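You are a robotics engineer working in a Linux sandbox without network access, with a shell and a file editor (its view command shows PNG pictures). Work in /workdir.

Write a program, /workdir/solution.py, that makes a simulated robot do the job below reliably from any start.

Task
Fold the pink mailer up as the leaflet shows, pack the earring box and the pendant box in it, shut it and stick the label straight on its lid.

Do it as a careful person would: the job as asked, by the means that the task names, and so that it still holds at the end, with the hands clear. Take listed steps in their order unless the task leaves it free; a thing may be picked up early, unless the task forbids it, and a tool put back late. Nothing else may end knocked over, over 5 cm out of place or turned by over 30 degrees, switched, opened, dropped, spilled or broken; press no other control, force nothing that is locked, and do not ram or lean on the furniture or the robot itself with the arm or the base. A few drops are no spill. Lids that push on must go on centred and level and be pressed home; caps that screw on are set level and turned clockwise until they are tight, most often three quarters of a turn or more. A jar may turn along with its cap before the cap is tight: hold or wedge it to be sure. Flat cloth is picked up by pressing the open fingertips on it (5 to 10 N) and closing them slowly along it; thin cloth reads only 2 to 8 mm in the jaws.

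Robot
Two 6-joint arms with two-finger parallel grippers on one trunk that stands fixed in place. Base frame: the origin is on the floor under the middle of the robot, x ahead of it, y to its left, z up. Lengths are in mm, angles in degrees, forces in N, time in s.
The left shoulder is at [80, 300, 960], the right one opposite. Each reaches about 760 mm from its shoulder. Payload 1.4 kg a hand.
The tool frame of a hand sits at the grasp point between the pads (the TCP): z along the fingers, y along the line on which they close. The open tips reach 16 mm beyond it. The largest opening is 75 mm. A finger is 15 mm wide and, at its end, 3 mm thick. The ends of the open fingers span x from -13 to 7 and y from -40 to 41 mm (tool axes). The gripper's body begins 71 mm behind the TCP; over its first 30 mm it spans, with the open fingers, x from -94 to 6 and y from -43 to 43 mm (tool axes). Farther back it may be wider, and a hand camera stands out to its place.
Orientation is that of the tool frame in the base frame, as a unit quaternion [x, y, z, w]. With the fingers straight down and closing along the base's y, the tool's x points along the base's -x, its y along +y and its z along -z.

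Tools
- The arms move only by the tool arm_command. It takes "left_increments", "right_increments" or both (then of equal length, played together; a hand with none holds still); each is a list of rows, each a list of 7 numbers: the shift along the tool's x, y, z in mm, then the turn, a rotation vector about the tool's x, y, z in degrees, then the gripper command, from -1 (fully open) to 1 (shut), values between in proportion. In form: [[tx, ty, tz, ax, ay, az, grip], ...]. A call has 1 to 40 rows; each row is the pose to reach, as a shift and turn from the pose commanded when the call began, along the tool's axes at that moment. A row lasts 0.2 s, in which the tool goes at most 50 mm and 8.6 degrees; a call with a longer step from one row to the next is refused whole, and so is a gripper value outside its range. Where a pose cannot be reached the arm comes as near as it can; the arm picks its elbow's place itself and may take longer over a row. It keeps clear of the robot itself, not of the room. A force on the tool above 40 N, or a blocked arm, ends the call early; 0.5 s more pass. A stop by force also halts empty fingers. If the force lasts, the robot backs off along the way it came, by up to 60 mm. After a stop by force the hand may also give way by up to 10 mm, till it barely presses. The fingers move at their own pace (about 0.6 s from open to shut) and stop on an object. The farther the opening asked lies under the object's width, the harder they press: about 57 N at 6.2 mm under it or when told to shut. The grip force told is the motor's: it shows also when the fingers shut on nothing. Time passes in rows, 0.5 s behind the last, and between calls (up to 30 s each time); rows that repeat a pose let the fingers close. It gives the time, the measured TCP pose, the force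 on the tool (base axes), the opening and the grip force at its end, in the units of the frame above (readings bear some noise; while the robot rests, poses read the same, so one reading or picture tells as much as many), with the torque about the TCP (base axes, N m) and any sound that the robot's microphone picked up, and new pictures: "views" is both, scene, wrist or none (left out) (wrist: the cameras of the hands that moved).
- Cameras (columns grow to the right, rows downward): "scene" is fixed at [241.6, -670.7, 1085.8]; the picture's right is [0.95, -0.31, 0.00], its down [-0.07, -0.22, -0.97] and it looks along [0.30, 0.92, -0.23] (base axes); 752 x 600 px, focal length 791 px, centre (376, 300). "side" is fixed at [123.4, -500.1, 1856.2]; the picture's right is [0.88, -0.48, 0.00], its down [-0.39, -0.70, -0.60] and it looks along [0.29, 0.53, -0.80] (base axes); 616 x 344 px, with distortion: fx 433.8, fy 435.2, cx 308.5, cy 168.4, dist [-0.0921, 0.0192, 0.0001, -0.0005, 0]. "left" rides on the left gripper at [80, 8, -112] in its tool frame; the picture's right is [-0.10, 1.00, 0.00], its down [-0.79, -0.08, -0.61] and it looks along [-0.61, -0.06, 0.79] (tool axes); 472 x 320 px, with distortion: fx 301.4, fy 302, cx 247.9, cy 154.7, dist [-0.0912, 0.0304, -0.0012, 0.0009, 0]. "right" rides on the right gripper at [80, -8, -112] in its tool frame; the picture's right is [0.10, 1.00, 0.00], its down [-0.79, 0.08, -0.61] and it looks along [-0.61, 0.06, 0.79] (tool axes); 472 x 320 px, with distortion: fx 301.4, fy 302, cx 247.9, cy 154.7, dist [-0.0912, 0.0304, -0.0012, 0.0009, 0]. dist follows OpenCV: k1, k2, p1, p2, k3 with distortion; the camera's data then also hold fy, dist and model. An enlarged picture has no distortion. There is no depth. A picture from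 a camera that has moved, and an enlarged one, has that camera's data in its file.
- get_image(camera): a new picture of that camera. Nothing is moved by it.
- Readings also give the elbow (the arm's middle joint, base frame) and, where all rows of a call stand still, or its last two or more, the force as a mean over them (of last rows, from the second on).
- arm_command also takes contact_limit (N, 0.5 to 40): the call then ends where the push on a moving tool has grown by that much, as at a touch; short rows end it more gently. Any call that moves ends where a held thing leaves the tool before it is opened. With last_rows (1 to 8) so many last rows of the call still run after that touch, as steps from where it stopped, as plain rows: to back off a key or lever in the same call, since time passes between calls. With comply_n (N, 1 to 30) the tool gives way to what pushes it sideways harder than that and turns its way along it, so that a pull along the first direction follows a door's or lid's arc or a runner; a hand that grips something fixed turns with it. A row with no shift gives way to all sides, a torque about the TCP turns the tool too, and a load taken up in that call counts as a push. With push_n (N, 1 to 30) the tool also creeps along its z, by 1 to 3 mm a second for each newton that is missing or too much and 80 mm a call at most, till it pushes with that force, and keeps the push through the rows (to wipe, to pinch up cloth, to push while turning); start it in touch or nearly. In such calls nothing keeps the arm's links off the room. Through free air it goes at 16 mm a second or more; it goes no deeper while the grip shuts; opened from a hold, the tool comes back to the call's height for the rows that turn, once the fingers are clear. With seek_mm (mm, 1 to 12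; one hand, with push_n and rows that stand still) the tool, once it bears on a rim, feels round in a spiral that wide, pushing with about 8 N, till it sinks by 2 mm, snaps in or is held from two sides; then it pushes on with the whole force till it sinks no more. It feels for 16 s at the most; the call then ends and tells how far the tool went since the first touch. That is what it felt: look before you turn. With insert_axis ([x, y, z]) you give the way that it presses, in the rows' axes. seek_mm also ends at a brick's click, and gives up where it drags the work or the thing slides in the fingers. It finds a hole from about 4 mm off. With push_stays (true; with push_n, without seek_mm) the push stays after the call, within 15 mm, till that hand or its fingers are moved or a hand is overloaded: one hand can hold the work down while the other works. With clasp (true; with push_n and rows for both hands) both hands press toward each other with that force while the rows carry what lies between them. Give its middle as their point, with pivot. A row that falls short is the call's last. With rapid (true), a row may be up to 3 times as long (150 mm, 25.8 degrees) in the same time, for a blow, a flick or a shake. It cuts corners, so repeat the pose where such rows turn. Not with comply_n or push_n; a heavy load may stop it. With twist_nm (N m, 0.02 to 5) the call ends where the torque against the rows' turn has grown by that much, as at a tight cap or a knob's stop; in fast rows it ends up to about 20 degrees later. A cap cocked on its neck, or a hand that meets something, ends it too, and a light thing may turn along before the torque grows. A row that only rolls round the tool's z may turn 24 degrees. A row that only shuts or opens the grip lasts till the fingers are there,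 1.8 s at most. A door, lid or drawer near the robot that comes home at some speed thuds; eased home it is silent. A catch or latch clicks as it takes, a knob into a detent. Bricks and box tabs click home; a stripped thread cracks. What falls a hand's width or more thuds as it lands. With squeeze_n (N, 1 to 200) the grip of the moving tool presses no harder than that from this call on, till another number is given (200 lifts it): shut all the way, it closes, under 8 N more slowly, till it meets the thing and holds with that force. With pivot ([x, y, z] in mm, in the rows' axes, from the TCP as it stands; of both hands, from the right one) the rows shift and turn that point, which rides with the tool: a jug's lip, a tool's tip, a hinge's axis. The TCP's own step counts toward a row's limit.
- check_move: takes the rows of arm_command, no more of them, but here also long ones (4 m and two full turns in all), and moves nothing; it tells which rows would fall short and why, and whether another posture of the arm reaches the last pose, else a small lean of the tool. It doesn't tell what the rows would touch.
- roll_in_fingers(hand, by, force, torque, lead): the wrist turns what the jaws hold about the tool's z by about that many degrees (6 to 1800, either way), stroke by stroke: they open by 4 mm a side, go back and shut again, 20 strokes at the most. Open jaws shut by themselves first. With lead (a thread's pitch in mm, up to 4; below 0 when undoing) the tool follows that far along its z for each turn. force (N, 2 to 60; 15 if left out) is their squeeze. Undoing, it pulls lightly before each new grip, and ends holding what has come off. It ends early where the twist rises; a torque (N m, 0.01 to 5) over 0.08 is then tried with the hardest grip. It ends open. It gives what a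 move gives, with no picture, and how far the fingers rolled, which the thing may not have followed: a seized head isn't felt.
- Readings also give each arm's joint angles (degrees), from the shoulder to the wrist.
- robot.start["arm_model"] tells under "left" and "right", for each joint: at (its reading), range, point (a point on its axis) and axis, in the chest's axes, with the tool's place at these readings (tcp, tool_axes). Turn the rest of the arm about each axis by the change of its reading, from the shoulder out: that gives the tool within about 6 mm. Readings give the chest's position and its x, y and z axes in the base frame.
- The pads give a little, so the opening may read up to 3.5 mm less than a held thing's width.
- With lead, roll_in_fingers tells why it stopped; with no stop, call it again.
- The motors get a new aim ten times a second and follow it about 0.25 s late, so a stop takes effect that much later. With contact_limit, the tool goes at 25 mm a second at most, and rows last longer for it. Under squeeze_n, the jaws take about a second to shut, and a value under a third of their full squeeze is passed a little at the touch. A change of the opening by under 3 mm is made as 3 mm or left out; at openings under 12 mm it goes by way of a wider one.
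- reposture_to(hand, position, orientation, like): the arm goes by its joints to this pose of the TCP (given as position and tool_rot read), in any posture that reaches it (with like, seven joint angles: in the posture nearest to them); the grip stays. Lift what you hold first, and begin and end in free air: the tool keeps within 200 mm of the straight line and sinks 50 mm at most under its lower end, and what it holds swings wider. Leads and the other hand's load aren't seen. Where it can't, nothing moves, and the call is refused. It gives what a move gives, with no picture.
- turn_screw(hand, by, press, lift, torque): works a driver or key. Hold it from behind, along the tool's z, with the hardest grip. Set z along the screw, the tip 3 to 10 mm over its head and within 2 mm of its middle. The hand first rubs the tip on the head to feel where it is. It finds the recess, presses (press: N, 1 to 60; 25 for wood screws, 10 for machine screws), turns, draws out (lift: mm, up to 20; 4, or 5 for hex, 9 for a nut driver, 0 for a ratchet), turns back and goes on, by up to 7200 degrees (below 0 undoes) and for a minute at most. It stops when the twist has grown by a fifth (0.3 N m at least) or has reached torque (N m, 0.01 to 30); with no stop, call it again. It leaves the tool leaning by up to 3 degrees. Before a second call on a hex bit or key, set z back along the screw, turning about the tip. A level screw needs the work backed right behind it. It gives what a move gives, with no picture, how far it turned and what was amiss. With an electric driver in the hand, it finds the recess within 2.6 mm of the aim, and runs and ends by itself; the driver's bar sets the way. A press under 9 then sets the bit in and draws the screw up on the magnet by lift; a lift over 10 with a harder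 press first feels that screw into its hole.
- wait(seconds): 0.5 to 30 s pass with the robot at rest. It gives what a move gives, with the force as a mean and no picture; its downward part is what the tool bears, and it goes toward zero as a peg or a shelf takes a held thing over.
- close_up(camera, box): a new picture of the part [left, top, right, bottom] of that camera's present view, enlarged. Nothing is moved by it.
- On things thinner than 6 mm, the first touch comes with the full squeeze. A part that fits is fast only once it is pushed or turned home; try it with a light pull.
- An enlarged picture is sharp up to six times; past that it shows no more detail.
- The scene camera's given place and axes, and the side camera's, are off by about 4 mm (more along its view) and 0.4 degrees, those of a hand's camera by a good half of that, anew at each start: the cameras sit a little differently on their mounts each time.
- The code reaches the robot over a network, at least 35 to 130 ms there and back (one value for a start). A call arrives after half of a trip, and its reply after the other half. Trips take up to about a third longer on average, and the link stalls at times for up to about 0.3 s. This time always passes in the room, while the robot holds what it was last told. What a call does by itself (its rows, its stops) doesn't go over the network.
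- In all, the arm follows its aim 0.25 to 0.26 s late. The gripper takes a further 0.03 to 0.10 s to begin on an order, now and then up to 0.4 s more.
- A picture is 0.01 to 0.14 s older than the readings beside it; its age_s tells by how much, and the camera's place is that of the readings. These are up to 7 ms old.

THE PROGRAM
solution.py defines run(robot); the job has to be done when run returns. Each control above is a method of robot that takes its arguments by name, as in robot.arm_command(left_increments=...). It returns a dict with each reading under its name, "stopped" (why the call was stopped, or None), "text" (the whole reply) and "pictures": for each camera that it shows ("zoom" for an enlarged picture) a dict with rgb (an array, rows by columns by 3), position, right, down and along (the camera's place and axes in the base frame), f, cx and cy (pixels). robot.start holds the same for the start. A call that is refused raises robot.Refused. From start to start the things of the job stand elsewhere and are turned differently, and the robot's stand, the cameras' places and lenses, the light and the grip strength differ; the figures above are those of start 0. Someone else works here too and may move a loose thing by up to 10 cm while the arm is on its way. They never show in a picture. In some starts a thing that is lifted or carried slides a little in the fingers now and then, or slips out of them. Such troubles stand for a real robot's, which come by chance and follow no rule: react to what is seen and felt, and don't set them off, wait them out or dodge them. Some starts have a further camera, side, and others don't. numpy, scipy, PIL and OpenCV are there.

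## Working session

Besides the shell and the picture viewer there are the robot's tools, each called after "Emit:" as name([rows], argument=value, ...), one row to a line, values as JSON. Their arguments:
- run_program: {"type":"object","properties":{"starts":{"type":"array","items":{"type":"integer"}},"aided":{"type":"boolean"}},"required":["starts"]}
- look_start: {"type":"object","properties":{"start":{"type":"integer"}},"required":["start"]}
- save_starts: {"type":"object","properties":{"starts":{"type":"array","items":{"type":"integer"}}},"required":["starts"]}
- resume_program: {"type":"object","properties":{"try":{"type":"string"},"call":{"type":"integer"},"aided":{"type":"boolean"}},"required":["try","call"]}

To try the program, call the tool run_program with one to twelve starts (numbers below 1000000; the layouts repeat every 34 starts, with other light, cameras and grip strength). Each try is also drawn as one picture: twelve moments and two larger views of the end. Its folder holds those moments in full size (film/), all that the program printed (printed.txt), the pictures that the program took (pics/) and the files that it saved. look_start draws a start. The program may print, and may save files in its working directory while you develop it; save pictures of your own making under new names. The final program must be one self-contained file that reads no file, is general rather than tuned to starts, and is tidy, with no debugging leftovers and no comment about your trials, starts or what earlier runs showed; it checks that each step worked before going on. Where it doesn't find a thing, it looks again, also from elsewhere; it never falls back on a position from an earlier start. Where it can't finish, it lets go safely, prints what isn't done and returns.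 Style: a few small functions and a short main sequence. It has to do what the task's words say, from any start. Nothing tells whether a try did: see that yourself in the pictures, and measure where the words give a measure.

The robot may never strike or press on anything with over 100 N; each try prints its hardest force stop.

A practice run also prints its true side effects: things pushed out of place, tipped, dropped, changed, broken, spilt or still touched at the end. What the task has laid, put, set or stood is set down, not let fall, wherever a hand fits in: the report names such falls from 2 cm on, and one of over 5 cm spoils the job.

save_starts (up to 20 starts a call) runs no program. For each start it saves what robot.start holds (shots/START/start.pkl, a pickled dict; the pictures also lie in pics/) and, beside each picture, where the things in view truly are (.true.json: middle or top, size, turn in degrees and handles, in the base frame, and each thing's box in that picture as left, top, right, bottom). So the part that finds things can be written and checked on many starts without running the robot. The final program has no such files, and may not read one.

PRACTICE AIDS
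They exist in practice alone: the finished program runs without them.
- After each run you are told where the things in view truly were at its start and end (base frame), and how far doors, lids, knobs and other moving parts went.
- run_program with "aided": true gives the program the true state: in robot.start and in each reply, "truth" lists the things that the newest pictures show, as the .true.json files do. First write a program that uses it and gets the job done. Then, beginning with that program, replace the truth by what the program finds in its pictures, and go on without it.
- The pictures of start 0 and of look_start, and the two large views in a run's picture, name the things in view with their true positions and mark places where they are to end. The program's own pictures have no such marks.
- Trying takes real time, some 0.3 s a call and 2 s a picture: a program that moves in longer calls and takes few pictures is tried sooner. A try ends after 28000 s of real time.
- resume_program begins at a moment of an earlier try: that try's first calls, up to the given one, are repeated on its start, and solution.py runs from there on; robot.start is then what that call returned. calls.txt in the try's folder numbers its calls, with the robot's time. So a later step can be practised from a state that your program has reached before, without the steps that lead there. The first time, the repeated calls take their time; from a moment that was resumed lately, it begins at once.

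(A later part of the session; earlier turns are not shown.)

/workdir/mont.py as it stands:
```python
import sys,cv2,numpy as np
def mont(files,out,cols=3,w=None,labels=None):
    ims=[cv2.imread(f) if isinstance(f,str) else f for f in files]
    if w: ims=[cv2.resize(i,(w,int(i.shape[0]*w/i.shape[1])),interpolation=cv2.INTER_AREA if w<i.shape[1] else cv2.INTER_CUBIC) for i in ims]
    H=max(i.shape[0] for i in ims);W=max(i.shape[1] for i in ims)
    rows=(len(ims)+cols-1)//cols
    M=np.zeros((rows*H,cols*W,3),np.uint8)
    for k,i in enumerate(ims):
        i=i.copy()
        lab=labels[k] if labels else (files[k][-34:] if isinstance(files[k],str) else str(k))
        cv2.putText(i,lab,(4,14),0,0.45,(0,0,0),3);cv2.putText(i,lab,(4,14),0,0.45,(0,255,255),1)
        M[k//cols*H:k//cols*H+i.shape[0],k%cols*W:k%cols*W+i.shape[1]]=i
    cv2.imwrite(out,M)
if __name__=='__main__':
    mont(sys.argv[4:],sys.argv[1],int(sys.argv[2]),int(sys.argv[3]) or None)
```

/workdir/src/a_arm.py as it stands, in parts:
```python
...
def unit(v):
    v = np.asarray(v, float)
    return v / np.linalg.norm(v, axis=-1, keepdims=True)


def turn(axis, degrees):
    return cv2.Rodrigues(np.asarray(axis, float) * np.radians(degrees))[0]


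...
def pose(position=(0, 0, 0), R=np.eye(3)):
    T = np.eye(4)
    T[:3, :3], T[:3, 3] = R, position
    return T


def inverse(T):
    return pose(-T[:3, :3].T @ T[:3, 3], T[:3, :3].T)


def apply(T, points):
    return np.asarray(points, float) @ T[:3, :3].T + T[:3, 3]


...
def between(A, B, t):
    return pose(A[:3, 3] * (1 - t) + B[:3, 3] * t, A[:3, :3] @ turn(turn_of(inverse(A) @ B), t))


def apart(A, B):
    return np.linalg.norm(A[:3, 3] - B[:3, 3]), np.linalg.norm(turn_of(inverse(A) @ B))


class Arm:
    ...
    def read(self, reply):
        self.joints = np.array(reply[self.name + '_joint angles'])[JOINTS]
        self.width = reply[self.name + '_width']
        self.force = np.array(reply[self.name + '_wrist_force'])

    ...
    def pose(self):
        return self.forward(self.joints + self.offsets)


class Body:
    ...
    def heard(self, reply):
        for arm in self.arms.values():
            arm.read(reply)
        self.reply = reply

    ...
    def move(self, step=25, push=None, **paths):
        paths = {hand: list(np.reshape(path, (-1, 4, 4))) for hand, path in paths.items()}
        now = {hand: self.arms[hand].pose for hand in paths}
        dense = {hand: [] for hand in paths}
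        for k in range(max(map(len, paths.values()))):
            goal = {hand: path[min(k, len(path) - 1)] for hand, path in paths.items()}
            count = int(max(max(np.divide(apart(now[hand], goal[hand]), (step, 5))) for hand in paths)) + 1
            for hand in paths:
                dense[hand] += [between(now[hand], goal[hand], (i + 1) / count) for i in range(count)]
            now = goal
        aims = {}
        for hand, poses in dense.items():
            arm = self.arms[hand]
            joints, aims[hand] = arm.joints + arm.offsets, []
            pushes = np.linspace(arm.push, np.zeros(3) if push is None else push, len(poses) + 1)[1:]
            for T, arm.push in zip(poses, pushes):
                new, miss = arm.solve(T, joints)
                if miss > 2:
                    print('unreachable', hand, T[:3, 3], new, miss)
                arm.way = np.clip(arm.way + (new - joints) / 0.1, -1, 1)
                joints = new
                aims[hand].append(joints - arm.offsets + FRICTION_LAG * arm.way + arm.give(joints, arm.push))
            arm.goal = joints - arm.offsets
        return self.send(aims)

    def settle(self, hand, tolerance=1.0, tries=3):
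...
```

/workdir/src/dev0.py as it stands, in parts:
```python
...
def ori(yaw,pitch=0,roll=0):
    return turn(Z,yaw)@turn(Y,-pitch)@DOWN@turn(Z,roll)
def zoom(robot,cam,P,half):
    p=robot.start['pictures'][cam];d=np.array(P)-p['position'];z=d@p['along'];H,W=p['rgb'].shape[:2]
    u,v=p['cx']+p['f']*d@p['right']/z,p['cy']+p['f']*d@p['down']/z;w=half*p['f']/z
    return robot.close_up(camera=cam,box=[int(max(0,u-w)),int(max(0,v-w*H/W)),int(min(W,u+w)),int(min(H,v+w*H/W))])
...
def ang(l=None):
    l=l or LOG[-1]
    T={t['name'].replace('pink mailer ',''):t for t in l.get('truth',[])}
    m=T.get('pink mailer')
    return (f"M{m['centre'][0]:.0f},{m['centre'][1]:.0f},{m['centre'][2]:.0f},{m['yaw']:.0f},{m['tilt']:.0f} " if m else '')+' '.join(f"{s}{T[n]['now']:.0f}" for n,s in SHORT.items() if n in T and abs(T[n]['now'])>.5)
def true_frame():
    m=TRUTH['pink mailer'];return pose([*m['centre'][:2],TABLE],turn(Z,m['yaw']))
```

Emit:
run_program(starts=[9], aided=true)

```text
start 9: the program ran to its end; ended at 85 s after 83 calls; force stops 0; side effects: mailer is still touched; picture: runs/007_start9/film.png
truly, at the start (base frame, mm): pink mailer middle [398.0, 17.0, 741.0], turned -76.0 degrees; earring box middle [448.0, 272.0, 749.0], turned 8.0 degrees; pink mailer inside top [402.0, 18.0, 742.0], turned -76.0 degrees; pendant box middle [369.0, 354.0, 749.0], turned 118.0 degrees; label middle [578.0, -217.0, 802.0], turned -81.0 degrees; black clay slug middle [435.0, -420.0, 747.0], turned -90.0 degrees; white clay slug middle [435.0, -485.0, 747.0], turned -90.0 degrees; pink mailer left inner wall middle [355.0, 183.0, 741.0], turned to -0.0 degrees (shut 90.0, open 0.0); pink mailer left front ear middle [297.0, 95.0, 741.0],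 turned to -0.0 degrees (shut 90.0, open 0.0); pink mailer left wall top middle [363.0, 154.0, 741.0], turned to -0.0 degrees (shut 90.0, open 0.0); pink mailer left outer wall middle [370.0, 124.0, 741.0], turned to -0.0 degrees (shut 90.0, open 0.0); purple clay slug middle [505.0, -425.0, 747.0], turned -90.0 degrees; pink clay slug middle [505.0, -490.0, 747.0], turned -90.0 degrees; pink mailer left back ear middle [449.0, 134.0, 741.0], turned to 0.0 degrees (shut 90.0, open 0.0); pink mailer front wall middle [321.0, -3.0, 741.0], turned to 0.0 degrees (shut 90.0, open 0.0); daisy clay bead middle [435.0, 370.0, 748.0], turned -90.0 degrees
truly, at the end (base frame, mm): pink mailer middle [399.0, 17.0, 741.0], turned -76.0 degrees; earring box middle [448.0, 272.0, 749.0], turned 8.0 degrees; pink mailer inside top [403.0, 17.0, 742.0], turned -76.0 degrees; pendant box middle [369.0, 354.0, 749.0], turned 118.0 degrees; label middle [578.0, -217.0, 802.0], turned -81.0 degrees; pink mailer left outer wall middle [372.0, 123.0, 741.0], turned to 0.0 degrees (shut 90.0, open 0.0); pink mailer left wall top middle [365.0, 154.0, 741.0], turned to -0.0 degrees (shut 90.0, open 0.0); pink mailer right inner wall middle [441.0, -150.0, 742.0], turned to 0.4 degrees (shut 90.0, open 0.0); pink mailer left front ear middle [299.0, 95.0, 741.0], turned to 0.0 degrees (shut 90.0, open 0.0); pink mailer left back ear middle [451.0, 133.0, 741.0], turned to 0.0 degrees (shut 90.0, open 0.0); pink mailer front wall middle [322.0, -3.0, 741.0], turned to 0.3 degrees (shut 90.0, open 0.0); pink mailer back wall middle [477.0, 36.0, 741.0], turned to 0.0 degrees (shut 90.0, open 0.0); pink mailer right wall top middle [433.0, -121.0, 742.0], turned to 0.3 degrees (shut 90.0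, open 0.0); pink mailer left inner wall middle [357.0, 183.0, 741.0], turned to -0.0 degrees (shut 90.0, open 0.0); pink mailer right outer wall middle [426.0, -90.0, 741.0], turned to 0.5 degrees (shut 90.0, open 0.0); label stand middle [580.0, -217.0, 771.0], turned -81.0 degrees
truly, parts that move: pink mailer left inner wall turns from 90 (shut) to 0 (open) degrees: -0 at the start, -0 to -0 on the way, -0 at the end; pink mailer left front ear turns from 90 (shut) to 0 (open) degrees: -0 at the start, -0 to -0 on the way, 0 at the end; pink mailer left wall top turns from 90 (shut) to 0 (open) degrees: -0 at the start, -0 to -0 on the way, -0 at the end; pink mailer left outer wall turns from 90 (shut) to 0 (open) degrees: -0 at the start, -0 to -0 on the way, 0 at the end; pink mailer left back ear turns from 90 (shut) to 0 (open) degrees: 0 at the start, 0 to 0 on the way, 0 at the end; pink mailer front wall turns from 90 (shut) to 0 (open) degrees: 0 at the start, 0 to 0.3 on the way, 0.3 at the end; pink mailer back wall turns from 90 (shut) to 0 (open) degrees: -0 at the start, -0 to -0 on the way, 0 at the end; pink mailer right inner wall turns from 90 (shut) to 0 (open) degrees: -0 at the start, -0 to 5.4 on the way, 0.4 at the end
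 M399,17,741,-76,0 rI1
202 9 [200.79 -23.71   7.99] [ 6.62  2.58 -3.1 ] M399,17,741,-76,0 rT3 rI3
202 13 [200.81 -24.44   8.18] [ 5.26  4.15 -2.7 ] M399,17,741,-76,0 rT3 rI3
M399,16,741,-76,0 rT1 rI1
== spatopen
212 0 [213.05 -24.94   1.64] [-3.59 -5.29  4.7 ] M399,16,741,-76,0 rT1 rI1
202 0 [201.37 -24.33   2.8 ] [7.25 3.04 2.1 ] M399,16,741,-76,0 rT1 rI1
202 0 [200.55 -24.96   2.36] [ 1.29 -4.75  2.9 ] M399,16,741,-76,0 rT1 rI1
202 1 [200.54 -25.11   2.95] [ 0.85 -5.26  1.8 ] M399,16,741,-76,0 rT1 rI1
202 2 [200.93 -24.77   4.48] [ 0.22 -6.55  3.1 ] M399,16,741,-76,0 rO1 rT1 rI1
202 4 [200.74 -24.58   5.2 ] [ 2.55 -0.12  0.7 ] M399,16,741,-76,0 rO1 rT1 rI1
202 6 [200.88 -24.16   5.71] [ 3.9   0.37 -0.7 ] M399,16,741,-76,0 rO1 rT1 rI1
202 9 [201.05 -24.37   3.72] [ 4.75  3.76 -1.9 ] M399,16,741,-76,0 rT1 rI1
202 13 [200.96 -24.65   7.39] [ 5.48  4.61 -2.9 ] M399,16,741,-76,0 rO2 rT1 rI1
unreachable right [ 430.1  -210.96  821.68] [ -6.06  69.59  58.5   86.36  30.89 -41.89] 13.872880024200045
M399,16,741,-76,0 rT1 rI1
== spatopen
212 0 [212.76 -25.66   0.76] [-2.57 -6.16  6.4 ] M399,16,741,-76,0 rT1 rI1
202 0 [199.79 -23.07   2.4 ] [4.05 3.83 0.5 ] M399,16,741,-76,0 rT1 rI1
202 0 [191.99 -27.94   3.3 ] [1.96 0.44 1.6 ] M399,16,741,-76,0 rO2 rT2 rI2
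202 1 [191.05 -28.17   4.08] [ 1.92 -1.82 -1.1 ] M399,16,741,-76,0 rO2 rT2 rI2
202 2 [191.15 -27.77   3.55] [ 2.33 -2.64 -0.9 ] M399,16,741,-76,0 rO2 rT2 rI2
202 4 [191.2  -27.69   3.99] [ 1.31 -2.18 -0.7 ] M399,16,741,-76,0 rO2 rT2 rI2
202 6 [191.29 -27.4    4.29] [ 2.5  -2.38 -0.8 ] M399,16,741,-76,0 rO2 rT2 rI2
202 9 [189.69 -29.18   4.98] [ 3.73  2.99 -3.  ] M399,16,741,-76,0 rO3 rT2 rI2
unreachable right [ 430.1  -210.96  821.68] [ -6.06  69.59  58.5   86.36  30.89 -41.89] 13.872880024199858
M399,16,741,-76,0 rT1 rI1
== slope50
212 0 [212.6  -26.91  -0.53] [ 0.1  -2.09  6.4 ] M399,16,741,-76,0 rT1 rI1
202 0 [202.71 -27.14   0.92] [8.34 2.87 2.1 ] M399,16,741,-76,0 rT1 rI1
202 0 [202.53 -27.98   0.45] [ 3.88 -3.44  2.  ] M399,16,741,-76,0 rT1 rI1
202 1 [202.62 -27.54   0.74] [ 2.52 -3.52  1.8 ] M399,16,741,-76,0 rT1 rI1
202 2 [202.67 -27.34   1.93] [ 4.05 -4.    1.9 ] M399,16,741,-76,0 rT1 rI1
202 4 [201.73 -27.42   4.51] [ 6.21  2.57 -1.9 ] M399,16,741,-76,0 rT2 rI2
202 6 [201.77 -27.2    4.45] [ 7.15  1.41 -1.1 ] M399,17,741,-76,0 rT2 rI2
202 9 [202.05 -27.2    5.94] [ 7.9   4.42 -2.1 ] M399,17,741,-76,0 rT3 rI3
202 13 [201.03 -27.66  10.58] [ 4.07  0.22 -2.5 ] M399,17,741,-76,0 rT5 rI5
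M399,17,741,-76,0
```

```bash
cd /workdir; R=$(ls -d runs/* | tail -1); head -c -2000 $R/printed.txt
```

```text
[-55.17  -3.48   1.57] [-3.4  2.9 18.4]
== side20
212 0 [212.68 -24.1   -0.51] [ 0.34 -0.29  5.3 ] M399,17,741,-76,0 
202 0 [201.92 -22.52   0.53] [5.92 4.3  2.7 ] M399,17,741,-76,0 
202 0 [201.98 -25.06   0.25] [ 4.8  -3.05  1.1 ] M399,17,741,-76,0 
202 1 [201.19 -26.53   2.52] [ 3.93 -2.01 -0.2 ] M399,17,741,-76,0 
202 2 [201.43 -23.27   2.28] [ 5.38  4.22 -1.1 ] M399,17,741,-76,0 
202 4 [201.61 -26.39   1.96] [ 4.7   5.22 -2.5 ] M399,17,741,-76,0 
202 6 [202.11 -29.75   2.69] [ 3.2   0.03 -3.  ] M399,17,741,-76,0 
202 9 [186.55 -31.97   9.49] [ 0.24 -0.68 -2.7 ] M399,17,741,-76,0 rT1 rI1
M399,17,741,-76,0 rT1 rI1
== spatula35
212 0 [213.23 -24.49   1.58] [-2.76 -4.88  5.4 ] M399,17,741,-76,0 rT1 rI1
202 0 [201.26 -23.88   2.38] [7.08 1.94 1.5 ] M399,17,741,-76,0 rI1
202 0 [201.56 -23.66   2.76] [ 6.74  3.88 -0.8 ] M399,17,741,-76,0 rI1
202 1 [201.56 -23.66   2.76] [ 7.95  5.03 -0.5 ] M399,17,741,-76,0 rI1
202 2 [201.45 -24.19   2.53] [ 7.95  6.26 -0.9 ] M399,17,741,-76,0 rI1
202 4 [201.53 -23.91   2.53] [ 7.81  5.68 -1.6 ] M399,17,741,-76,0 rI1
202 6 [201.57 -24.08   2.83] [ 4.58  1.43 -2.1 ] M399,17,741,-76,0 rI1
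202 9 [200.79 -23.71   7.99] [ 6.62  2.58 -3.1 ] M399,17,741,-76,0 rT3 rI3
202 13 [200.81 -24.44   8.18] [ 5.26  4.15 -2.7 ] M399,17,741,-76,0 rT3 rI3
M399,16,741,-76,0 rT1 rI1
== spatopen
212 0 [213.05 -24.94   1.64] [-3.59 -5.29  4.7 ] M399,16,741,-76,0 rT1 rI1
202 0 [201.37 -24.33   2.8 ] [7.25 3.04 2.1 ] M399,16,741,-76,0 rT1 rI1
202 0 [200.55 -24.96   2.36] [ 1.29 -4.75  2.9 ] M399,16,741,-76,0 rT1 rI1
202 1 [200.54 -25.11   2.95] [ 0.85 -5.26  1.8 ] M399,16,741,-76,0
```

```bash
cd /workdir; cat > e3.py <<'E'
def main(robot):
    b=Body(robot);A=b.arms['right'];L=b.arms['left']
    A.offsets=np.array([0.62,0.19,-0.3,0.36,1.87,-2.42]);L.offsets=np.array([1.22,-1.65,2.79,-3.69,1.26,-0.47])
    M=true_frame();I=inverse(M);Rm=M[:3,:3]
    def at(p,R,tip=(1,0,16)): return M@pose(np.array(p)-R@tip,R)
    A.opening=L.opening=0
    RL=ori(20,35,0)
    b.move(left=at([-65,0,80],RL),right=at([215,0,120],ori(170,30)))
    b.move(left=at([-65,0,10],RL));b.move(left=at([-65,0,2],RL),step=3,push=-Z*14)
    robot.get_image(camera='right');robot.get_image(camera='side')
    R=ori(175,58,90);tip=(1,0,16)
    b.move(right=at([212,-15,50],R,tip));b.move(right=at([212,-15,8],R,tip));b.settle('right')
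    for u,w,x,z in [(212,0,0,2),(202,0,8,3),(202,0,8,0),(200,1,8,0),(198,3,8,0),(196,6,7,0),(190,8,5,0),(170,5,0,0),(150,4,0,0),(125,4,0,0)]:
        b.move(right=at([u,-15,w],R,tip),step=3,push=Rm@[-x,0,-z])
        p=apply(I@A.pose,tip);print(round(u),round(w),p,A.force@Rm,ang())
    zoom(robot,'scene',apply(M,[100,0,40]),120)
    def arc(a): return at([80.8+46*np.cos(np.radians(a)),-10,1+46*np.sin(np.radians(a))],ori(175,68 if a>20 else 58,90))
    a0=5
    for a in (30,60,90,110,130):
        b.move(right=[arc(x) for x in np.linspace(a0,a,8)],step=6)
        print('a',a,apply(I@A.pose,tip)-apply(I@arc(a),tip),A.force@Rm,ang())
        if a==90: zoom(robot,'scene',apply(M,[100,0,40]),120)
        b.move(right=[arc(x) for x in np.linspace(a,a0,8)],step=6);print('   back',ang())
        for t in (2,20): b.heard(robot.wait(seconds=t));print('   ',ang())
    zoom(robot,'scene',apply(M,[100,0,40]),120)
E
cat src/a_arm.py src/dev0.py e3.py > solution.py; cat > last.sh <<'E'
R=$(ls -d /workdir/runs/* | tail -1); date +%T; echo $R; head -c -1900 $R/printed.txt
E
```

```text
(no output)
```

Emit:
run_program(starts=[9], aided=true)

```text
start 9: the program ran to its end; ended at 191 s after 43 calls; force stops 0; side effects: mailer is still touched; mailer right side is still touched; picture: runs/008_start9/film.png
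truly, at the start (base frame, mm): pink mailer middle [398.0, 17.0, 741.0], turned -76.0 degrees; earring box middle [448.0, 272.0, 749.0], turned 8.0 degrees; pink mailer inside top [402.0, 18.0, 742.0], turned -76.0 degrees; pendant box middle [369.0, 354.0, 749.0], turned 118.0 degrees; label middle [578.0, -217.0, 802.0], turned -81.0 degrees; black clay slug middle [435.0, -420.0, 747.0], turned -90.0 degrees; white clay slug middle [435.0, -485.0, 747.0], turned -90.0 degrees; pink mailer left inner wall middle [355.0, 183.0, 741.0], turned to -0.0 degrees (shut 90.0, open 0.0); pink mailer left front ear middle [297.0, 95.0, 741.0], turned to -0.0 degrees (shut 90.0, open 0.0); pink mailer left wall top middle [363.0, 154.0, 741.0], turned to -0.0 degrees (shut 90.0, open 0.0); pink mailer left outer wall middle [370.0, 124.0, 741.0], turned to -0.0 degrees (shut 90.0, open 0.0); purple clay slug middle [505.0, -425.0, 747.0], turned -90.0 degrees; pink clay slug middle [505.0, -490.0, 747.0], turned -90.0 degrees; pink mailer left back ear middle [449.0, 134.0, 741.0], turned to 0.0 degrees (shut 90.0, open 0.0); pink mailer front wall middle [321.0, -3.0, 741.0], turned to 0.0 degrees (shut 90.0, open 0.0); daisy clay bead middle [435.0, 370.0, 748.0], turned -90.0 degrees
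truly, at the end (base frame, mm): pink mailer middle [407.0, 21.0, 741.0], turned -72.0 degrees; earring box middle [448.0, 272.0, 749.0], turned 8.0 degrees; pink mailer inside top [411.0, 22.0, 742.0], turned -72.0 degrees; pendant box middle [369.0, 354.0, 749.0], turned 118.0 degrees; label middle [579.0, -217.0, 802.0], turned -83.0 degrees; pink mailer right wall top middle [450.0, -113.0, 741.0], turned to 0.0 degrees (shut 90.0, open 0.0); pink mailer left outer wall middle [374.0, 126.0, 741.0], turned to 0.0 degrees (shut 90.0, open 0.0); pink mailer right outer wall middle [441.0, -84.0, 741.0], turned to -0.0 degrees (shut 90.0, open 0.0); pink mailer right inner wall middle [460.0, -143.0, 741.0], turned to -0.0 degrees (shut 90.0, open 0.0); pink mailer right front ear middle [363.0, -99.0, 741.0], turned to -0.0 degrees (shut 90.0, open 0.0); pink mailer left wall top middle [364.0, 156.0, 741.0], turned to -0.0 degrees (shut 90.0, open 0.0); pink mailer left front ear middle [302.0, 93.0, 741.0], turned to 0.1 degrees (shut 90.0, open 0.0); pink mailer left back ear middle [451.0, 141.0, 741.0], turned to 0.1 degrees (shut 90.0, open 0.0); pink mailer left inner wall middle [355.0, 185.0, 741.0], turned to -0.0 degrees (shut 90.0, open 0.0); pink mailer front wall middle [332.0, -3.0, 741.0], turned to 0.1 degrees (shut 90.0, open 0.0); pink mailer right back ear middle [513.0, -51.0, 741.0], turned to -0.0 degrees (shut 90.0, open 0.0)
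truly, parts that move: pink mailer left inner wall turns from 90 (shut) to 0 (open) degrees: -0 at the start, -0 to -0 on the way, -0 at the end; pink mailer left front ear turns from 90 (shut) to 0 (open) degrees: -0 at the start, -0 to 0.1 on the way, 0.1 at the end; pink mailer left wall top turns from 90 (shut) to 0 (open) degrees: -0 at the start, -0 to -0 on the way, -0 at the end; pink mailer left outer wall turns from 90 (shut) to 0 (open) degrees: -0 at the start, -0 to -0 on the way, 0 at the end; pink mailer left back ear turns from 90 (shut) to 0 (open) degrees: 0 at the start, 0 to 0.1 on the way, 0.1 at the end; pink mailer front wall turns from 90 (shut) to 0 (open) degrees: 0 at the start, 0 to 0.1 on the way, 0.1 at the end; pink mailer right inner wall turns from 90 (shut) to 0 (open) degrees: -0 at the start, -0.1 to 0.1 on the way, -0 at the end; pink mailer back wall turns from 90 (shut) to 0 (open) degrees: -0 at the start, -0 to -0 on the way, 0 at the end
212 0 [212.74 -13.88   1.28] [-1.48 -3.44  3.9 ] M399,16,741,-76,0 
202 0 [200.99 -15.23   2.32] [12.27  2.51  1.6 ] M399,16,741,-76,0 
202 0 [200.23 -15.54   2.5 ] [ 7.96 -3.22  0.7 ] M399,16,741,-76,0 
200 1 [200.58 -15.35   3.26] [ 7.64 -1.18 -0.3 ] M399,17,741,-76,0 
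198 3 [199.99 -15.25   3.11] [12.13  2.75 -2.  ] M399,17,741,-76,0 
196 6 [199.9  -15.73   3.22] [12.08  4.2  -2.7 ] M399,17,741,-76,0 
190 8 [199.76 -15.6    3.24] [11.71  2.75 -2.7 ] M399,17,741,-76,0 
170 5 [198.68 -12.6    2.66] [14.28  1.08  1.  ] M400,17,741,-75,0 
150 4 [194.62  -5.51   2.58] [18.09 -1.01  4.2 ] M402,21,741,-74,0 
125 4 [126.03  -8.9   13.28] [0.44 0.51 1.4 ] M404,25,741,-72,0 
a 30 [0.29 5.42 3.16] [-0.58 -0.68  0.7 ] M404,25,741,-72,0 
   back M404,25,741,-72,0 
    M404,25,741,-72,0 
    M405,24,741,-72,0 
a 60 [ 0.33 -2.52 -7.02] [ 3.42  4.2  -2.8 ] M405,24,741,-72,0 
   back M405,24,741,-72,0 
    M405,24,741,-72,0 
    M405,23,741,-72,0 
a 90 [ 0.41 -4.04 -8.31] [ 1.89  4.68 -3.3 ] M406,23,741,-72,0 
   back M406,23,741,-72,0 
    M406,23,741,-72,0 
    M406,23,741,-72,0 
a 110 [ 0.11 -0.89 -4.81] [ 1.87  3.35 -2.9 ] M406,22,741,-72,0 
   back M406,22,741,-72,0 
    M406,22,741,-72,0 
    M407,22,741,-72,0 
a 130 [ 0.44 -3.04 -3.1 ] [1.67 0.92 0.4 ] M407,22,741,-72,0 
   back M407,22,741,-72,0 
    M407,22,741,-72,0 
    M407,21,741,-72,0
```

```bash
cd /workdir; . last.sh; python3 mont.py v/a.jpg 3 500 $R/pics/*zoom.png
```

```text
04:27:21
/workdir/runs/008_start9
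```

View /workdir/v/a.jpg

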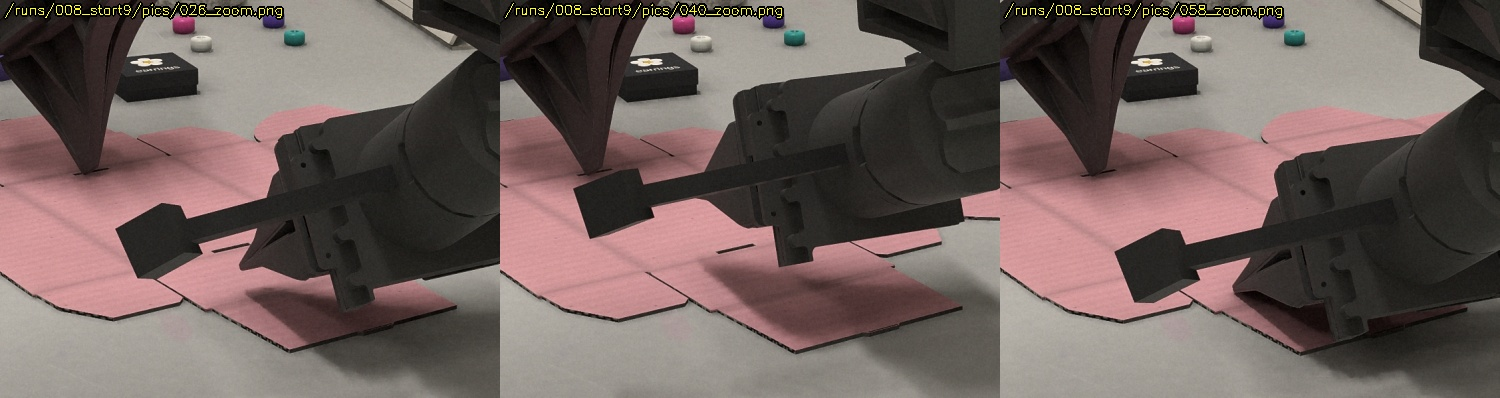

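```bash
cd /workdir; cat > e3.py <<'E'
def main(robot):
    b=Body(robot);A=b.arms['right'];L=b.arms['left']
    A.offsets=np.array([0.62,0.19,-0.3,0.36,1.87,-2.42]);L.offsets=np.array([1.22,-1.65,2.79,-3.69,1.26,-0.47])
    M=true_frame();I=inverse(M);Rm=M[:3,:3]
    def at(p,R,tip=(1,0,16)): return M@pose(np.array(p)-R@tip,R)
    L.opening=0
    RL=ori(20,35,0)
    b.move(left=at([-65,0,80],RL),right=at([215,0,120],ori(170,30)))
    b.move(left=at([-65,0,10],RL));b.move(left=at([-65,0,2],RL),step=3,push=-Z*14)
    robot.get_image(camera='right');robot.get_image(camera='side')
    R=ori(165,66,90);tip=(1,-38.5*np.sign((R@Y)[2]),16)
    b.move(right=at([212,-25,50],R,tip));b.move(right=at([212,-25,8],R,tip));b.settle('right')
    for u,w,x,z in [(212,0,0,3),(202,0,8,4),(202,0,8,0),(198,0,8,0),(190,1,8,0),(180,1,5,0),(160,2,0,0),(140,2,0,0),(128,2,0,0)]:
        b.move(right=at([u,-25,w],R,tip),step=3,push=Rm@[-x,0,-z])
        p=apply(I@A.pose,tip);print(round(u),round(w),p,A.force@Rm,ang())
    zoom(robot,'scene',apply(M,[100,0,40]),120)
    if TRUTH['right outer wall']['now']<1: return
    def arc(a): return at([80.8+50*np.cos(np.radians(a)),-15,1+50*np.sin(np.radians(a))],ori(165,66-a*.7,90),tip)
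    a0=5
    for a in (30,60,90,110):
        b.move(right=[arc(x) for x in np.linspace(a0,a,8)],step=6)
        print('a',a,apply(I@A.pose,tip)-apply(I@arc(a),tip),A.force@Rm,ang())
        if a==90: zoom(robot,'scene',apply(M,[100,0,40]),120)
        b.move(right=[arc(x) for x in np.linspace(a,a0,8)],step=6);print('   back',ang())
        for t in (10,): b.heard(robot.wait(seconds=t));print('   ',ang())
    zoom(robot,'scene',apply(M,[100,0,40]),120)
E
cat src/a_arm.py src/dev0.py e3.py > solution.py
```

```text
(no output)
```

Emit:
run_program(starts=[9], aided=true)

```text
start 9: the program ran to its end; ended at 37 s after 20 calls; force stops 1, the hardest at 40 N; side effects: mailer is still touched; mailer right inner is still touched; picture: runs/009_start9/film.png
truly, at the start (base frame, mm): pink mailer middle [398.0, 17.0, 741.0], turned -76.0 degrees; earring box middle [448.0, 272.0, 749.0], turned 8.0 degrees; pink mailer inside top [402.0, 18.0, 742.0], turned -76.0 degrees; pendant box middle [369.0, 354.0, 749.0], turned 118.0 degrees; label middle [578.0, -217.0, 802.0], turned -81.0 degrees; black clay slug middle [435.0, -420.0, 747.0], turned -90.0 degrees; white clay slug middle [435.0, -485.0, 747.0], turned -90.0 degrees; pink mailer left inner wall middle [355.0, 183.0, 741.0], turned to -0.0 degrees (shut 90.0, open 0.0); pink mailer left front ear middle [297.0, 95.0, 741.0], turned to -0.0 degrees (shut 90.0, open 0.0); pink mailer left wall top middle [363.0, 154.0, 741.0], turned to -0.0 degrees (shut 90.0, open 0.0); pink mailer left outer wall middle [370.0, 124.0, 741.0], turned to -0.0 degrees (shut 90.0, open 0.0); purple clay slug middle [505.0, -425.0, 747.0], turned -90.0 degrees; pink clay slug middle [505.0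, -490.0, 747.0], turned -90.0 degrees; pink mailer left back ear middle [449.0, 134.0, 741.0], turned to 0.0 degrees (shut 90.0, open 0.0); pink mailer front wall middle [321.0, -3.0, 741.0], turned to 0.0 degrees (shut 90.0, open 0.0); daisy clay bead middle [435.0, 370.0, 748.0], turned -90.0 degrees
truly, at the end (base frame, mm): pink mailer middle [406.0, 30.0, 741.0], turned -70.0 degrees; earring box middle [448.0, 272.0, 749.0], turned 8.0 degrees; pink mailer inside top [410.0, 31.0, 742.0], turned -70.0 degrees; pendant box middle [369.0, 354.0, 749.0], turned 118.0 degrees; label middle [578.0, -217.0, 802.0], turned -81.0 degrees; pink mailer left outer wall middle [368.0, 133.0, 741.0], turned to 0.1 degrees (shut 90.0, open 0.0); pink mailer right inner wall middle [466.0, -131.0, 741.0], turned to 0.0 degrees (shut 90.0, open 0.0); pink mailer left wall top middle [357.0, 163.0, 741.0], turned to -0.0 degrees (shut 90.0, open 0.0); pink mailer left front ear middle [298.0, 97.0, 741.0], turned to 0.1 degrees (shut 90.0, open 0.0); pink mailer right wall top middle [455.0, -103.0, 741.0], turned to -0.0 degrees (shut 90.0, open 0.0); pink mailer left back ear middle [445.0, 152.0, 741.0], turned to 0.0 degrees (shut 90.0, open 0.0); pink mailer left inner wall middle [347.0, 191.0, 741.0], turned to -0.0 degrees (shut 90.0, open 0.0); pink mailer right outer wall middle [444.0, -73.0, 741.0], turned to -0.0 degrees (shut 90.0, open 0.0); pink mailer front wall middle [332.0, 2.0, 741.0], turned to 0.1 degrees (shut 90.0, open 0.0); pink mailer right front ear middle [368.0, -91.0, 741.0], turned to -0.0 degrees (shut 90.0, open 0.0); pink mailer back wall middle [481.0, 58.0, 741.0], turned to -0.0 degrees (shut 90.0, open 0.0)
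truly, parts that move: pink mailer left inner wall turns from 90 (shut) to 0 (open) degrees: -0 at the start, -0 to -0 on the way, -0 at the end; pink mailer left front ear turns from 90 (shut) to 0 (open) degrees: -0 at the start, -0 to 0.1 on the way, 0.1 at the end; pink mailer left wall top turns from 90 (shut) to 0 (open) degrees: -0 at the start, -0 to -0 on the way, -0 at the end; pink mailer left outer wall turns from 90 (shut) to 0 (open) degrees: -0 at the start, -0 to 0.1 on the way, 0.1 at the end; pink mailer left back ear turns from 90 (shut) to 0 (open) degrees: 0 at the start, 0 to 0 on the way, 0 at the end; pink mailer front wall turns from 90 (shut) to 0 (open) degrees: 0 at the start, 0 to 0.1 on the way, 0.1 at the end; pink mailer right inner wall turns from 90 (shut) to 0 (open) degrees: -0 at the start, -0 to 0.1 on the way, 0 at the end; pink mailer back wall turns from 90 (shut) to 0 (open) degrees: -0 at the start, -0 to -0 on the way, -0 at the end
STOPPED 2 stopped in row 3 (left hand): the force on the tool passed its limit at 40 N (the readings are from after the stop); the commanded pose is now the measured one
212 0 [216.37 -25.4    0.43] [-2.57 -2.86  5.4 ] M399,17,741,-75,0 
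202 0 [206.3  -27.14   0.77] [18.19 -0.21 10.9 ] M399,17,741,-75,0 
202 0 [201.83 -27.88   1.85] [ 4.68 -0.65  1.3 ] M399,17,741,-75,0 
198 0 [201.39 -27.88   1.65] [11.45  2.09  0.9 ] M399,17,741,-75,0 
190 1 [200.53 -27.97   2.3 ] [13.    1.29 -0.4 ] M399,17,741,-75,0 
180 1 [200.15 -26.23   2.37] [14.99 -0.65  1.2 ] M399,17,741,-75,0 
160 2 [198.07 -19.33   1.82] [15.62 -1.83  3.4 ] M401,19,741,-74,0 
140 2 [194.06  -6.92   1.43] [19.84 -3.92  8.5 ] M404,24,741,-72,0 
128 2 [188.95   2.77   1.63] [20.64 -3.19  8.2 ] M406,30,741,-70,0
```

```bash
cd /workdir; . last.sh; python3 mont.py v/a.jpg 3 500 $R/pics/*zoom.png
```

```text
04:29:08
/workdir/runs/009_start9
```

View /workdir/v/a.jpg

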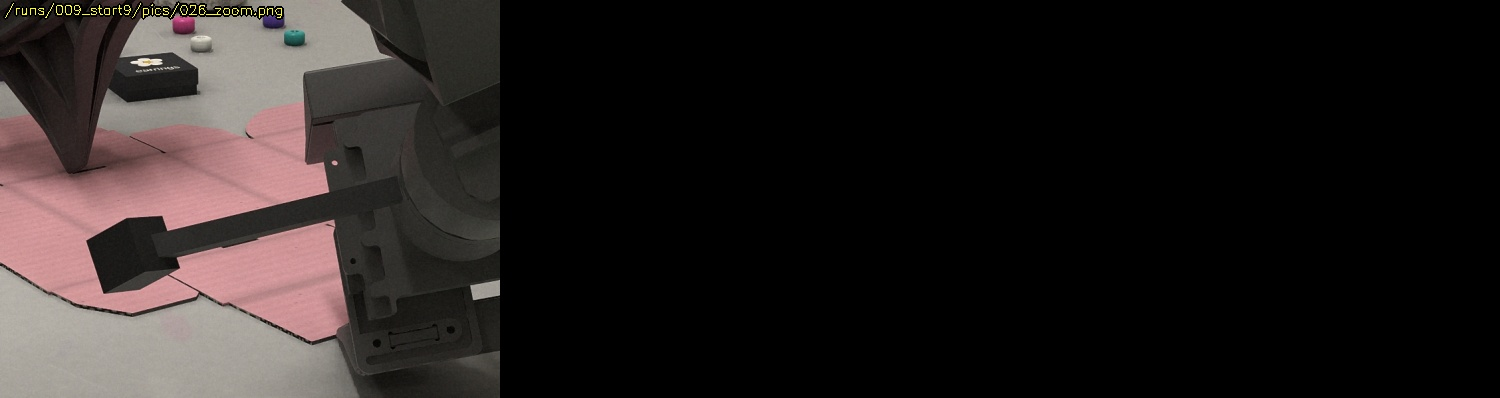

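```bash
cd /workdir; python3 - <<'E'
s=open('src/a_arm.py').read()
s=s.replace('''            count = int(max(max(np.divide(apart(now[hand], goal[hand]), (step, 5))) for hand in paths)) + 1
            for hand in paths:
                dense[hand] += [between(now[hand], goal[hand], (i + 1) / count) for i in range(count)]
''','''            length, angle = np.max([apart(now[hand], goal[hand]) for hand in paths], axis=0)
            if step > 10:
                count = int(max(0.9 * np.sqrt(length), 1.5 * length / step, angle / 4.5)) + 1
                shares = 0.5 - 0.5 * np.cos(np.linspace(0, np.pi, count + 1)[1:])
            else:
                shares = np.linspace(0, 1, int(max(length / step, angle / 4.5)) + 2)[1:]
            for hand in paths:
                dense[hand] += [between(now[hand], goal[hand], share) for share in shares]
''').replace("step=25","step=35")
open('src/a_arm.py','w').write(s)
E
cat > e3.py <<'E'
def main(robot):
    b=Body(robot);A=b.arms['right'];L=b.arms['left']
    A.offsets=np.array([0.62,0.19,-0.3,0.36,1.87,-2.42]);L.offsets=np.array([1.22,-1.65,2.79,-3.69,1.26,-0.47])
    M=true_frame();I=inverse(M);Rm=M[:3,:3]
    def at(p,R,tip=(1,0,16)): return M@pose(np.array(p)-R@tip,R)
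    L.opening=A.opening=0
    RL=ori(20,35,0)
    b.move(left=at([-65,0,80],RL),right=at([215,0,120],ori(170,30)))
    b.move(left=at([-65,0,10],RL));b.move(left=at([-65,0,2],RL),step=3,push=-Z*14)
    robot.get_image(camera='right');robot.get_image(camera='side')
    R=ori(170,50,0);tip=(6.5,0,16)
    b.move(right=at([210,-20,50],R,tip));b.move(right=at([210,-20,8],R,tip));b.settle('right')
    for u,w,x,z in [(210,0,0,2),(202,0,5,2),(202,0,6,0)]:
        b.move(right=at([u,-20,w],R,tip),step=3,push=Rm@[-x,0,-z])
    p=apply(I@A.pose,tip)
    for w in range(6,70,6):
        u=100+np.sqrt(102**2-w*w);d=unit([81-u,0,-w])
        b.move(right=at([u,-20,w],R,tip),step=2,push=Rm@d*6)
        p=apply(I@A.pose,tip);print(round(u),round(w),p,A.force@Rm,ang())
        if TRUTH['right inner wall']['now']<1 and w>12: break
    zoom(robot,'scene',apply(M,[100,0,40]),120)
    b.move(right=at([215,-20,w],R,tip));print(ang())
    b.heard(robot.wait(seconds=10));print('   ',ang())
    if TRUTH['right inner wall']['now']<3: return
    R=ori(170,62,90);tip=(1,0,16)
    b.move(right=[at([225,-20,30],R,tip),at([215,-20,3],R,tip)]);b.move(right=at([130,-20,3],R,tip),step=6);print(ang())
    def arc(a): return at([80.8+50*np.cos(np.radians(a)),-15,1+50*np.sin(np.radians(a))],R,tip)
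    a0=5
    for a in (30,60,90,110,130):
        b.move(right=[arc(x) for x in np.linspace(a0,a,8)],step=8)
        print('a',a,apply(I@A.pose,tip)-apply(I@arc(a),tip),A.force@Rm,ang())
        if a==90: zoom(robot,'scene',apply(M,[100,0,40]),120)
        b.move(right=[arc(x) for x in np.linspace(a,a0,4)]+[at([200,-20,5],R,tip)],step=10);print('   back',ang())
        for t in (10,): b.heard(robot.wait(seconds=t));print('   ',ang())
    zoom(robot,'scene',apply(M,[100,0,40]),120)
E
cat src/a_arm.py src/dev0.py e3.py > solution.py
```

```text
(no output)
```

Emit:
run_program(starts=[9], aided=true)

```text
start 9: the program ran to its end; ended at 50 s after 26 calls; force stops 0; side effects: mailer is still touched; picture: runs/010_start9/film.png
truly, at the start (base frame, mm): pink mailer middle [398.0, 17.0, 741.0], turned -76.0 degrees; earring box middle [448.0, 272.0, 749.0], turned 8.0 degrees; pink mailer inside top [402.0, 18.0, 742.0], turned -76.0 degrees; pendant box middle [369.0, 354.0, 749.0], turned 118.0 degrees; label middle [578.0, -217.0, 802.0], turned -81.0 degrees; black clay slug middle [435.0, -420.0, 747.0], turned -90.0 degrees; white clay slug middle [435.0, -485.0, 747.0], turned -90.0 degrees; pink mailer left inner wall middle [355.0, 183.0, 741.0], turned to -0.0 degrees (shut 90.0, open 0.0); pink mailer left front ear middle [297.0, 95.0, 741.0], turned to -0.0 degrees (shut 90.0, open 0.0); pink mailer left wall top middle [363.0, 154.0, 741.0], turned to -0.0 degrees (shut 90.0, open 0.0); pink mailer left outer wall middle [370.0, 124.0, 741.0], turned to -0.0 degrees (shut 90.0, open 0.0); purple clay slug middle [505.0, -425.0, 747.0], turned -90.0 degrees; pink clay slug middle [505.0, -490.0, 747.0], turned -90.0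 degrees; pink mailer left back ear middle [449.0, 134.0, 741.0], turned to 0.0 degrees (shut 90.0, open 0.0); pink mailer front wall middle [321.0, -3.0, 741.0], turned to 0.0 degrees (shut 90.0, open 0.0); daisy clay bead middle [435.0, 370.0, 748.0], turned -90.0 degrees
truly, at the end (base frame, mm): pink mailer middle [398.0, 16.0, 741.0], turned -76.0 degrees; earring box middle [448.0, 272.0, 749.0], turned 8.0 degrees; pink mailer inside top [402.0, 17.0, 742.0], turned -76.0 degrees; pendant box middle [369.0, 354.0, 749.0], turned 118.0 degrees; label middle [578.0, -217.0, 802.0], turned -81.0 degrees; pink mailer left outer wall middle [372.0, 123.0, 741.0], turned to 0.0 degrees (shut 90.0, open 0.0); pink mailer left wall top middle [364.0, 153.0, 741.0], turned to -0.0 degrees (shut 90.0, open 0.0); pink mailer left front ear middle [298.0, 95.0, 741.0], turned to 0.0 degrees (shut 90.0, open 0.0); pink mailer left back ear middle [450.0, 133.0, 741.0], turned to 0.0 degrees (shut 90.0, open 0.0); pink mailer right inner wall middle [440.0, -150.0, 741.0], turned to 1.4 degrees (shut 90.0, open 0.0); pink mailer left inner wall middle [356.0, 183.0, 741.0], turned to -0.0 degrees (shut 90.0, open 0.0); pink mailer front wall middle [321.0, -3.0, 741.0], turned to 0.0 degrees (shut 90.0, open 0.0); pink mailer right wall top middle [433.0, -121.0, 741.0], turned to -1.6 degrees (shut 90.0, open 0.0); pink mailer back wall middle [476.0, 36.0, 741.0], turned to 0.0 degrees (shut 90.0, open 0.0); pink mailer right outer wall middle [425.0, -90.0, 741.0], turned to 0.3 degrees (shut 90.0, open 0.0); pink mailer right front ear middle [347.0, -100.0, 741.0], turned to -0.0 degrees (shut 90.0, open 0.0)
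truly, parts that move: pink mailer left inner wall turns from 90 (shut) to 0 (open) degrees: -0 at the start, -0 to -0 on the way, -0 at the end; pink mailer left front ear turns from 90 (shut) to 0 (open) degrees: -0 at the start, -0 to -0 on the way, 0 at the end; pink mailer left wall top turns from 90 (shut) to 0 (open) degrees: -0 at the start, -0 to -0 on the way, -0 at the end; pink mailer left outer wall turns from 90 (shut) to 0 (open) degrees: -0 at the start, -0 to -0 on the way, 0 at the end; pink mailer left back ear turns from 90 (shut) to 0 (open) degrees: 0 at the start, 0 to 0 on the way, 0 at the end; pink mailer front wall turns from 90 (shut) to 0 (open) degrees: 0 at the start, 0 to 0 on the way, 0 at the end; pink mailer right inner wall turns from 90 (shut) to 0 (open) degrees: -0 at the start, -0 to 14 on the way, 1.4 at the end; pink mailer back wall turns from 90 (shut) to 0 (open) degrees: -0 at the start, -0 to -0 on the way, 0 at the end
202 6 [201.44 -21.1    2.33] [ 7.52  3.28 -2.1 ] M398,17,741,-76,0 rT1 rI1
201 12 [200.04 -21.58  10.45] [ 6.86  1.48 -1.8 ] M398,17,741,-76,0 rT5 rI5
200 18 [198.72 -21.58  16.43] [ 6.84  0.56 -1.5 ] M398,17,741,-76,0 rT8 rI8
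199 24 [196.63 -22.22  22.85] [ 5.55  4.49 -0.6 ] M398,17,741,-76,0 rT11 rI12
197 30 [194.11 -21.69  27.63] [ 4.12  0.41 -2.  ] M398,17,741,-76,0 rT14 rI14
195 36 [189.78 -24.86  32.83] [ 2.35  4.05 -1.6 ] M398,17,741,-76,0 rT-2 rI1
193 42 [176.77 -33.57  39.74] [ 0.9  0.7 -2.8] M398,17,741,-76,0 rT-2 rI1
190 48 [171.37 -30.34  45.12] [-0.29  0.48 -2.9 ] M398,17,741,-76,0 rT-2 rI1
187 54 [168.58 -28.56  50.3 ] [-0.19 -0.36 -1.8 ] M398,17,741,-76,0 rT-2 rI1
182 60 [167.1  -25.86  57.74] [ 1.11  2.4  -1.9 ] M398,17,741,-76,0 rT-2 rI1
178 66 [163.29 -26.39  59.59] [ 0.34  0.95 -2.7 ] M398,17,741,-76,0 rT-2 rI1
M398,17,741,-76,0 rT-2 rI1
    M398,16,741,-76,0 rT-2 rI1
```

```bash
cd /workdir; . last.sh; python3 mont.py v/a.jpg 3 500 $R/pics/*zoom.png
```

```text
04:30:47
/workdir/runs/010_start9
```

```bash
cd /workdir; cat > e3.py <<'E'
def main(robot):
    b=Body(robot);A=b.arms['right'];L=b.arms['left']
    A.offsets=np.array([0.62,0.19,-0.3,0.36,1.87,-2.42]);L.offsets=np.array([1.22,-1.65,2.79,-3.69,1.26,-0.47])
    M=true_frame();I=inverse(M);Rm=M[:3,:3]
    def at(p,R,tip=(1,0,16)): return M@pose(np.array(p)-R@tip,R)
    L.opening=0;A.opening=50
    RL=ori(20,35,0)
    b.move(left=at([-65,0,80],RL),right=at([215,0,120],ori(170,30)))
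    b.move(left=at([-65,0,10],RL));b.move(left=at([-65,0,2],RL),step=3,push=-Z*14)
    robot.get_image(camera='right');robot.get_image(camera='side')
    R=ori(190,48,0);tip=(6.5,-26.5,16);tip2=(6.5,26.5,16);V=25
    def show(*a): print(*a,apply(I@A.pose,tip),apply(I@A.pose,tip2),A.force@Rm,ang())
    R=turn(X,-3)@R
    b.move(right=at([210,V,50],R,tip));b.move(right=at([210,V,8],R,tip));b.settle('right');show()
    for u,w,x,z in [(210,0,0,2),(202,0,5,2),(202,0,6,0)]:
        b.move(right=at([u,V,w],R,tip),step=3,push=Rm@[-x,0,-z]);show()
    b.move(right=at([199,V,18],turn(X,10)@R,tip),step=2,push=Rm@[-7,0,-.5]);show('up')
    b.move(right=at([199,V,18],turn(Z,-35)@turn(X,15)@R,tip),step=2,push=Rm@[-7,0,-.5]);show('swung')
    zoom(robot,'scene',apply(M,[160,0,20]),100)
    p=apply(I@A.pose,tip2)
    R=ori(170,55,-80)
    b.move(right=at(p,R,tip2),step=4);show('rolled')
    b.move(right=at([130,-10,5],R,tip2),step=6);show('in')
    if TRUTH['right outer wall']['now']<1: return
    def arc(a): return at([80.8+50*np.cos(np.radians(a)),-10,1+50*np.sin(np.radians(a))],ori(170,55-a*.3,-80),tip2)
    a0=5
    for a in (40,70,100,130):
        b.move(right=[arc(x) for x in np.linspace(a0,a,8)],step=8)
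        print('a',a,apply(I@A.pose,tip2)-apply(I@arc(a),tip2),A.force@Rm,ang())
        if a==100: zoom(robot,'scene',apply(M,[100,0,40]),120)
        b.move(right=[arc(x) for x in np.linspace(a,a0,8)],step=10);print('   back',ang())
        for t in (10,): b.heard(robot.wait(seconds=t));print('   ',ang())
    zoom(robot,'scene',apply(M,[100,0,40]),120)
E
cat src/a_arm.py src/dev0.py e3.py > solution.py
```

```text
(no output)
```

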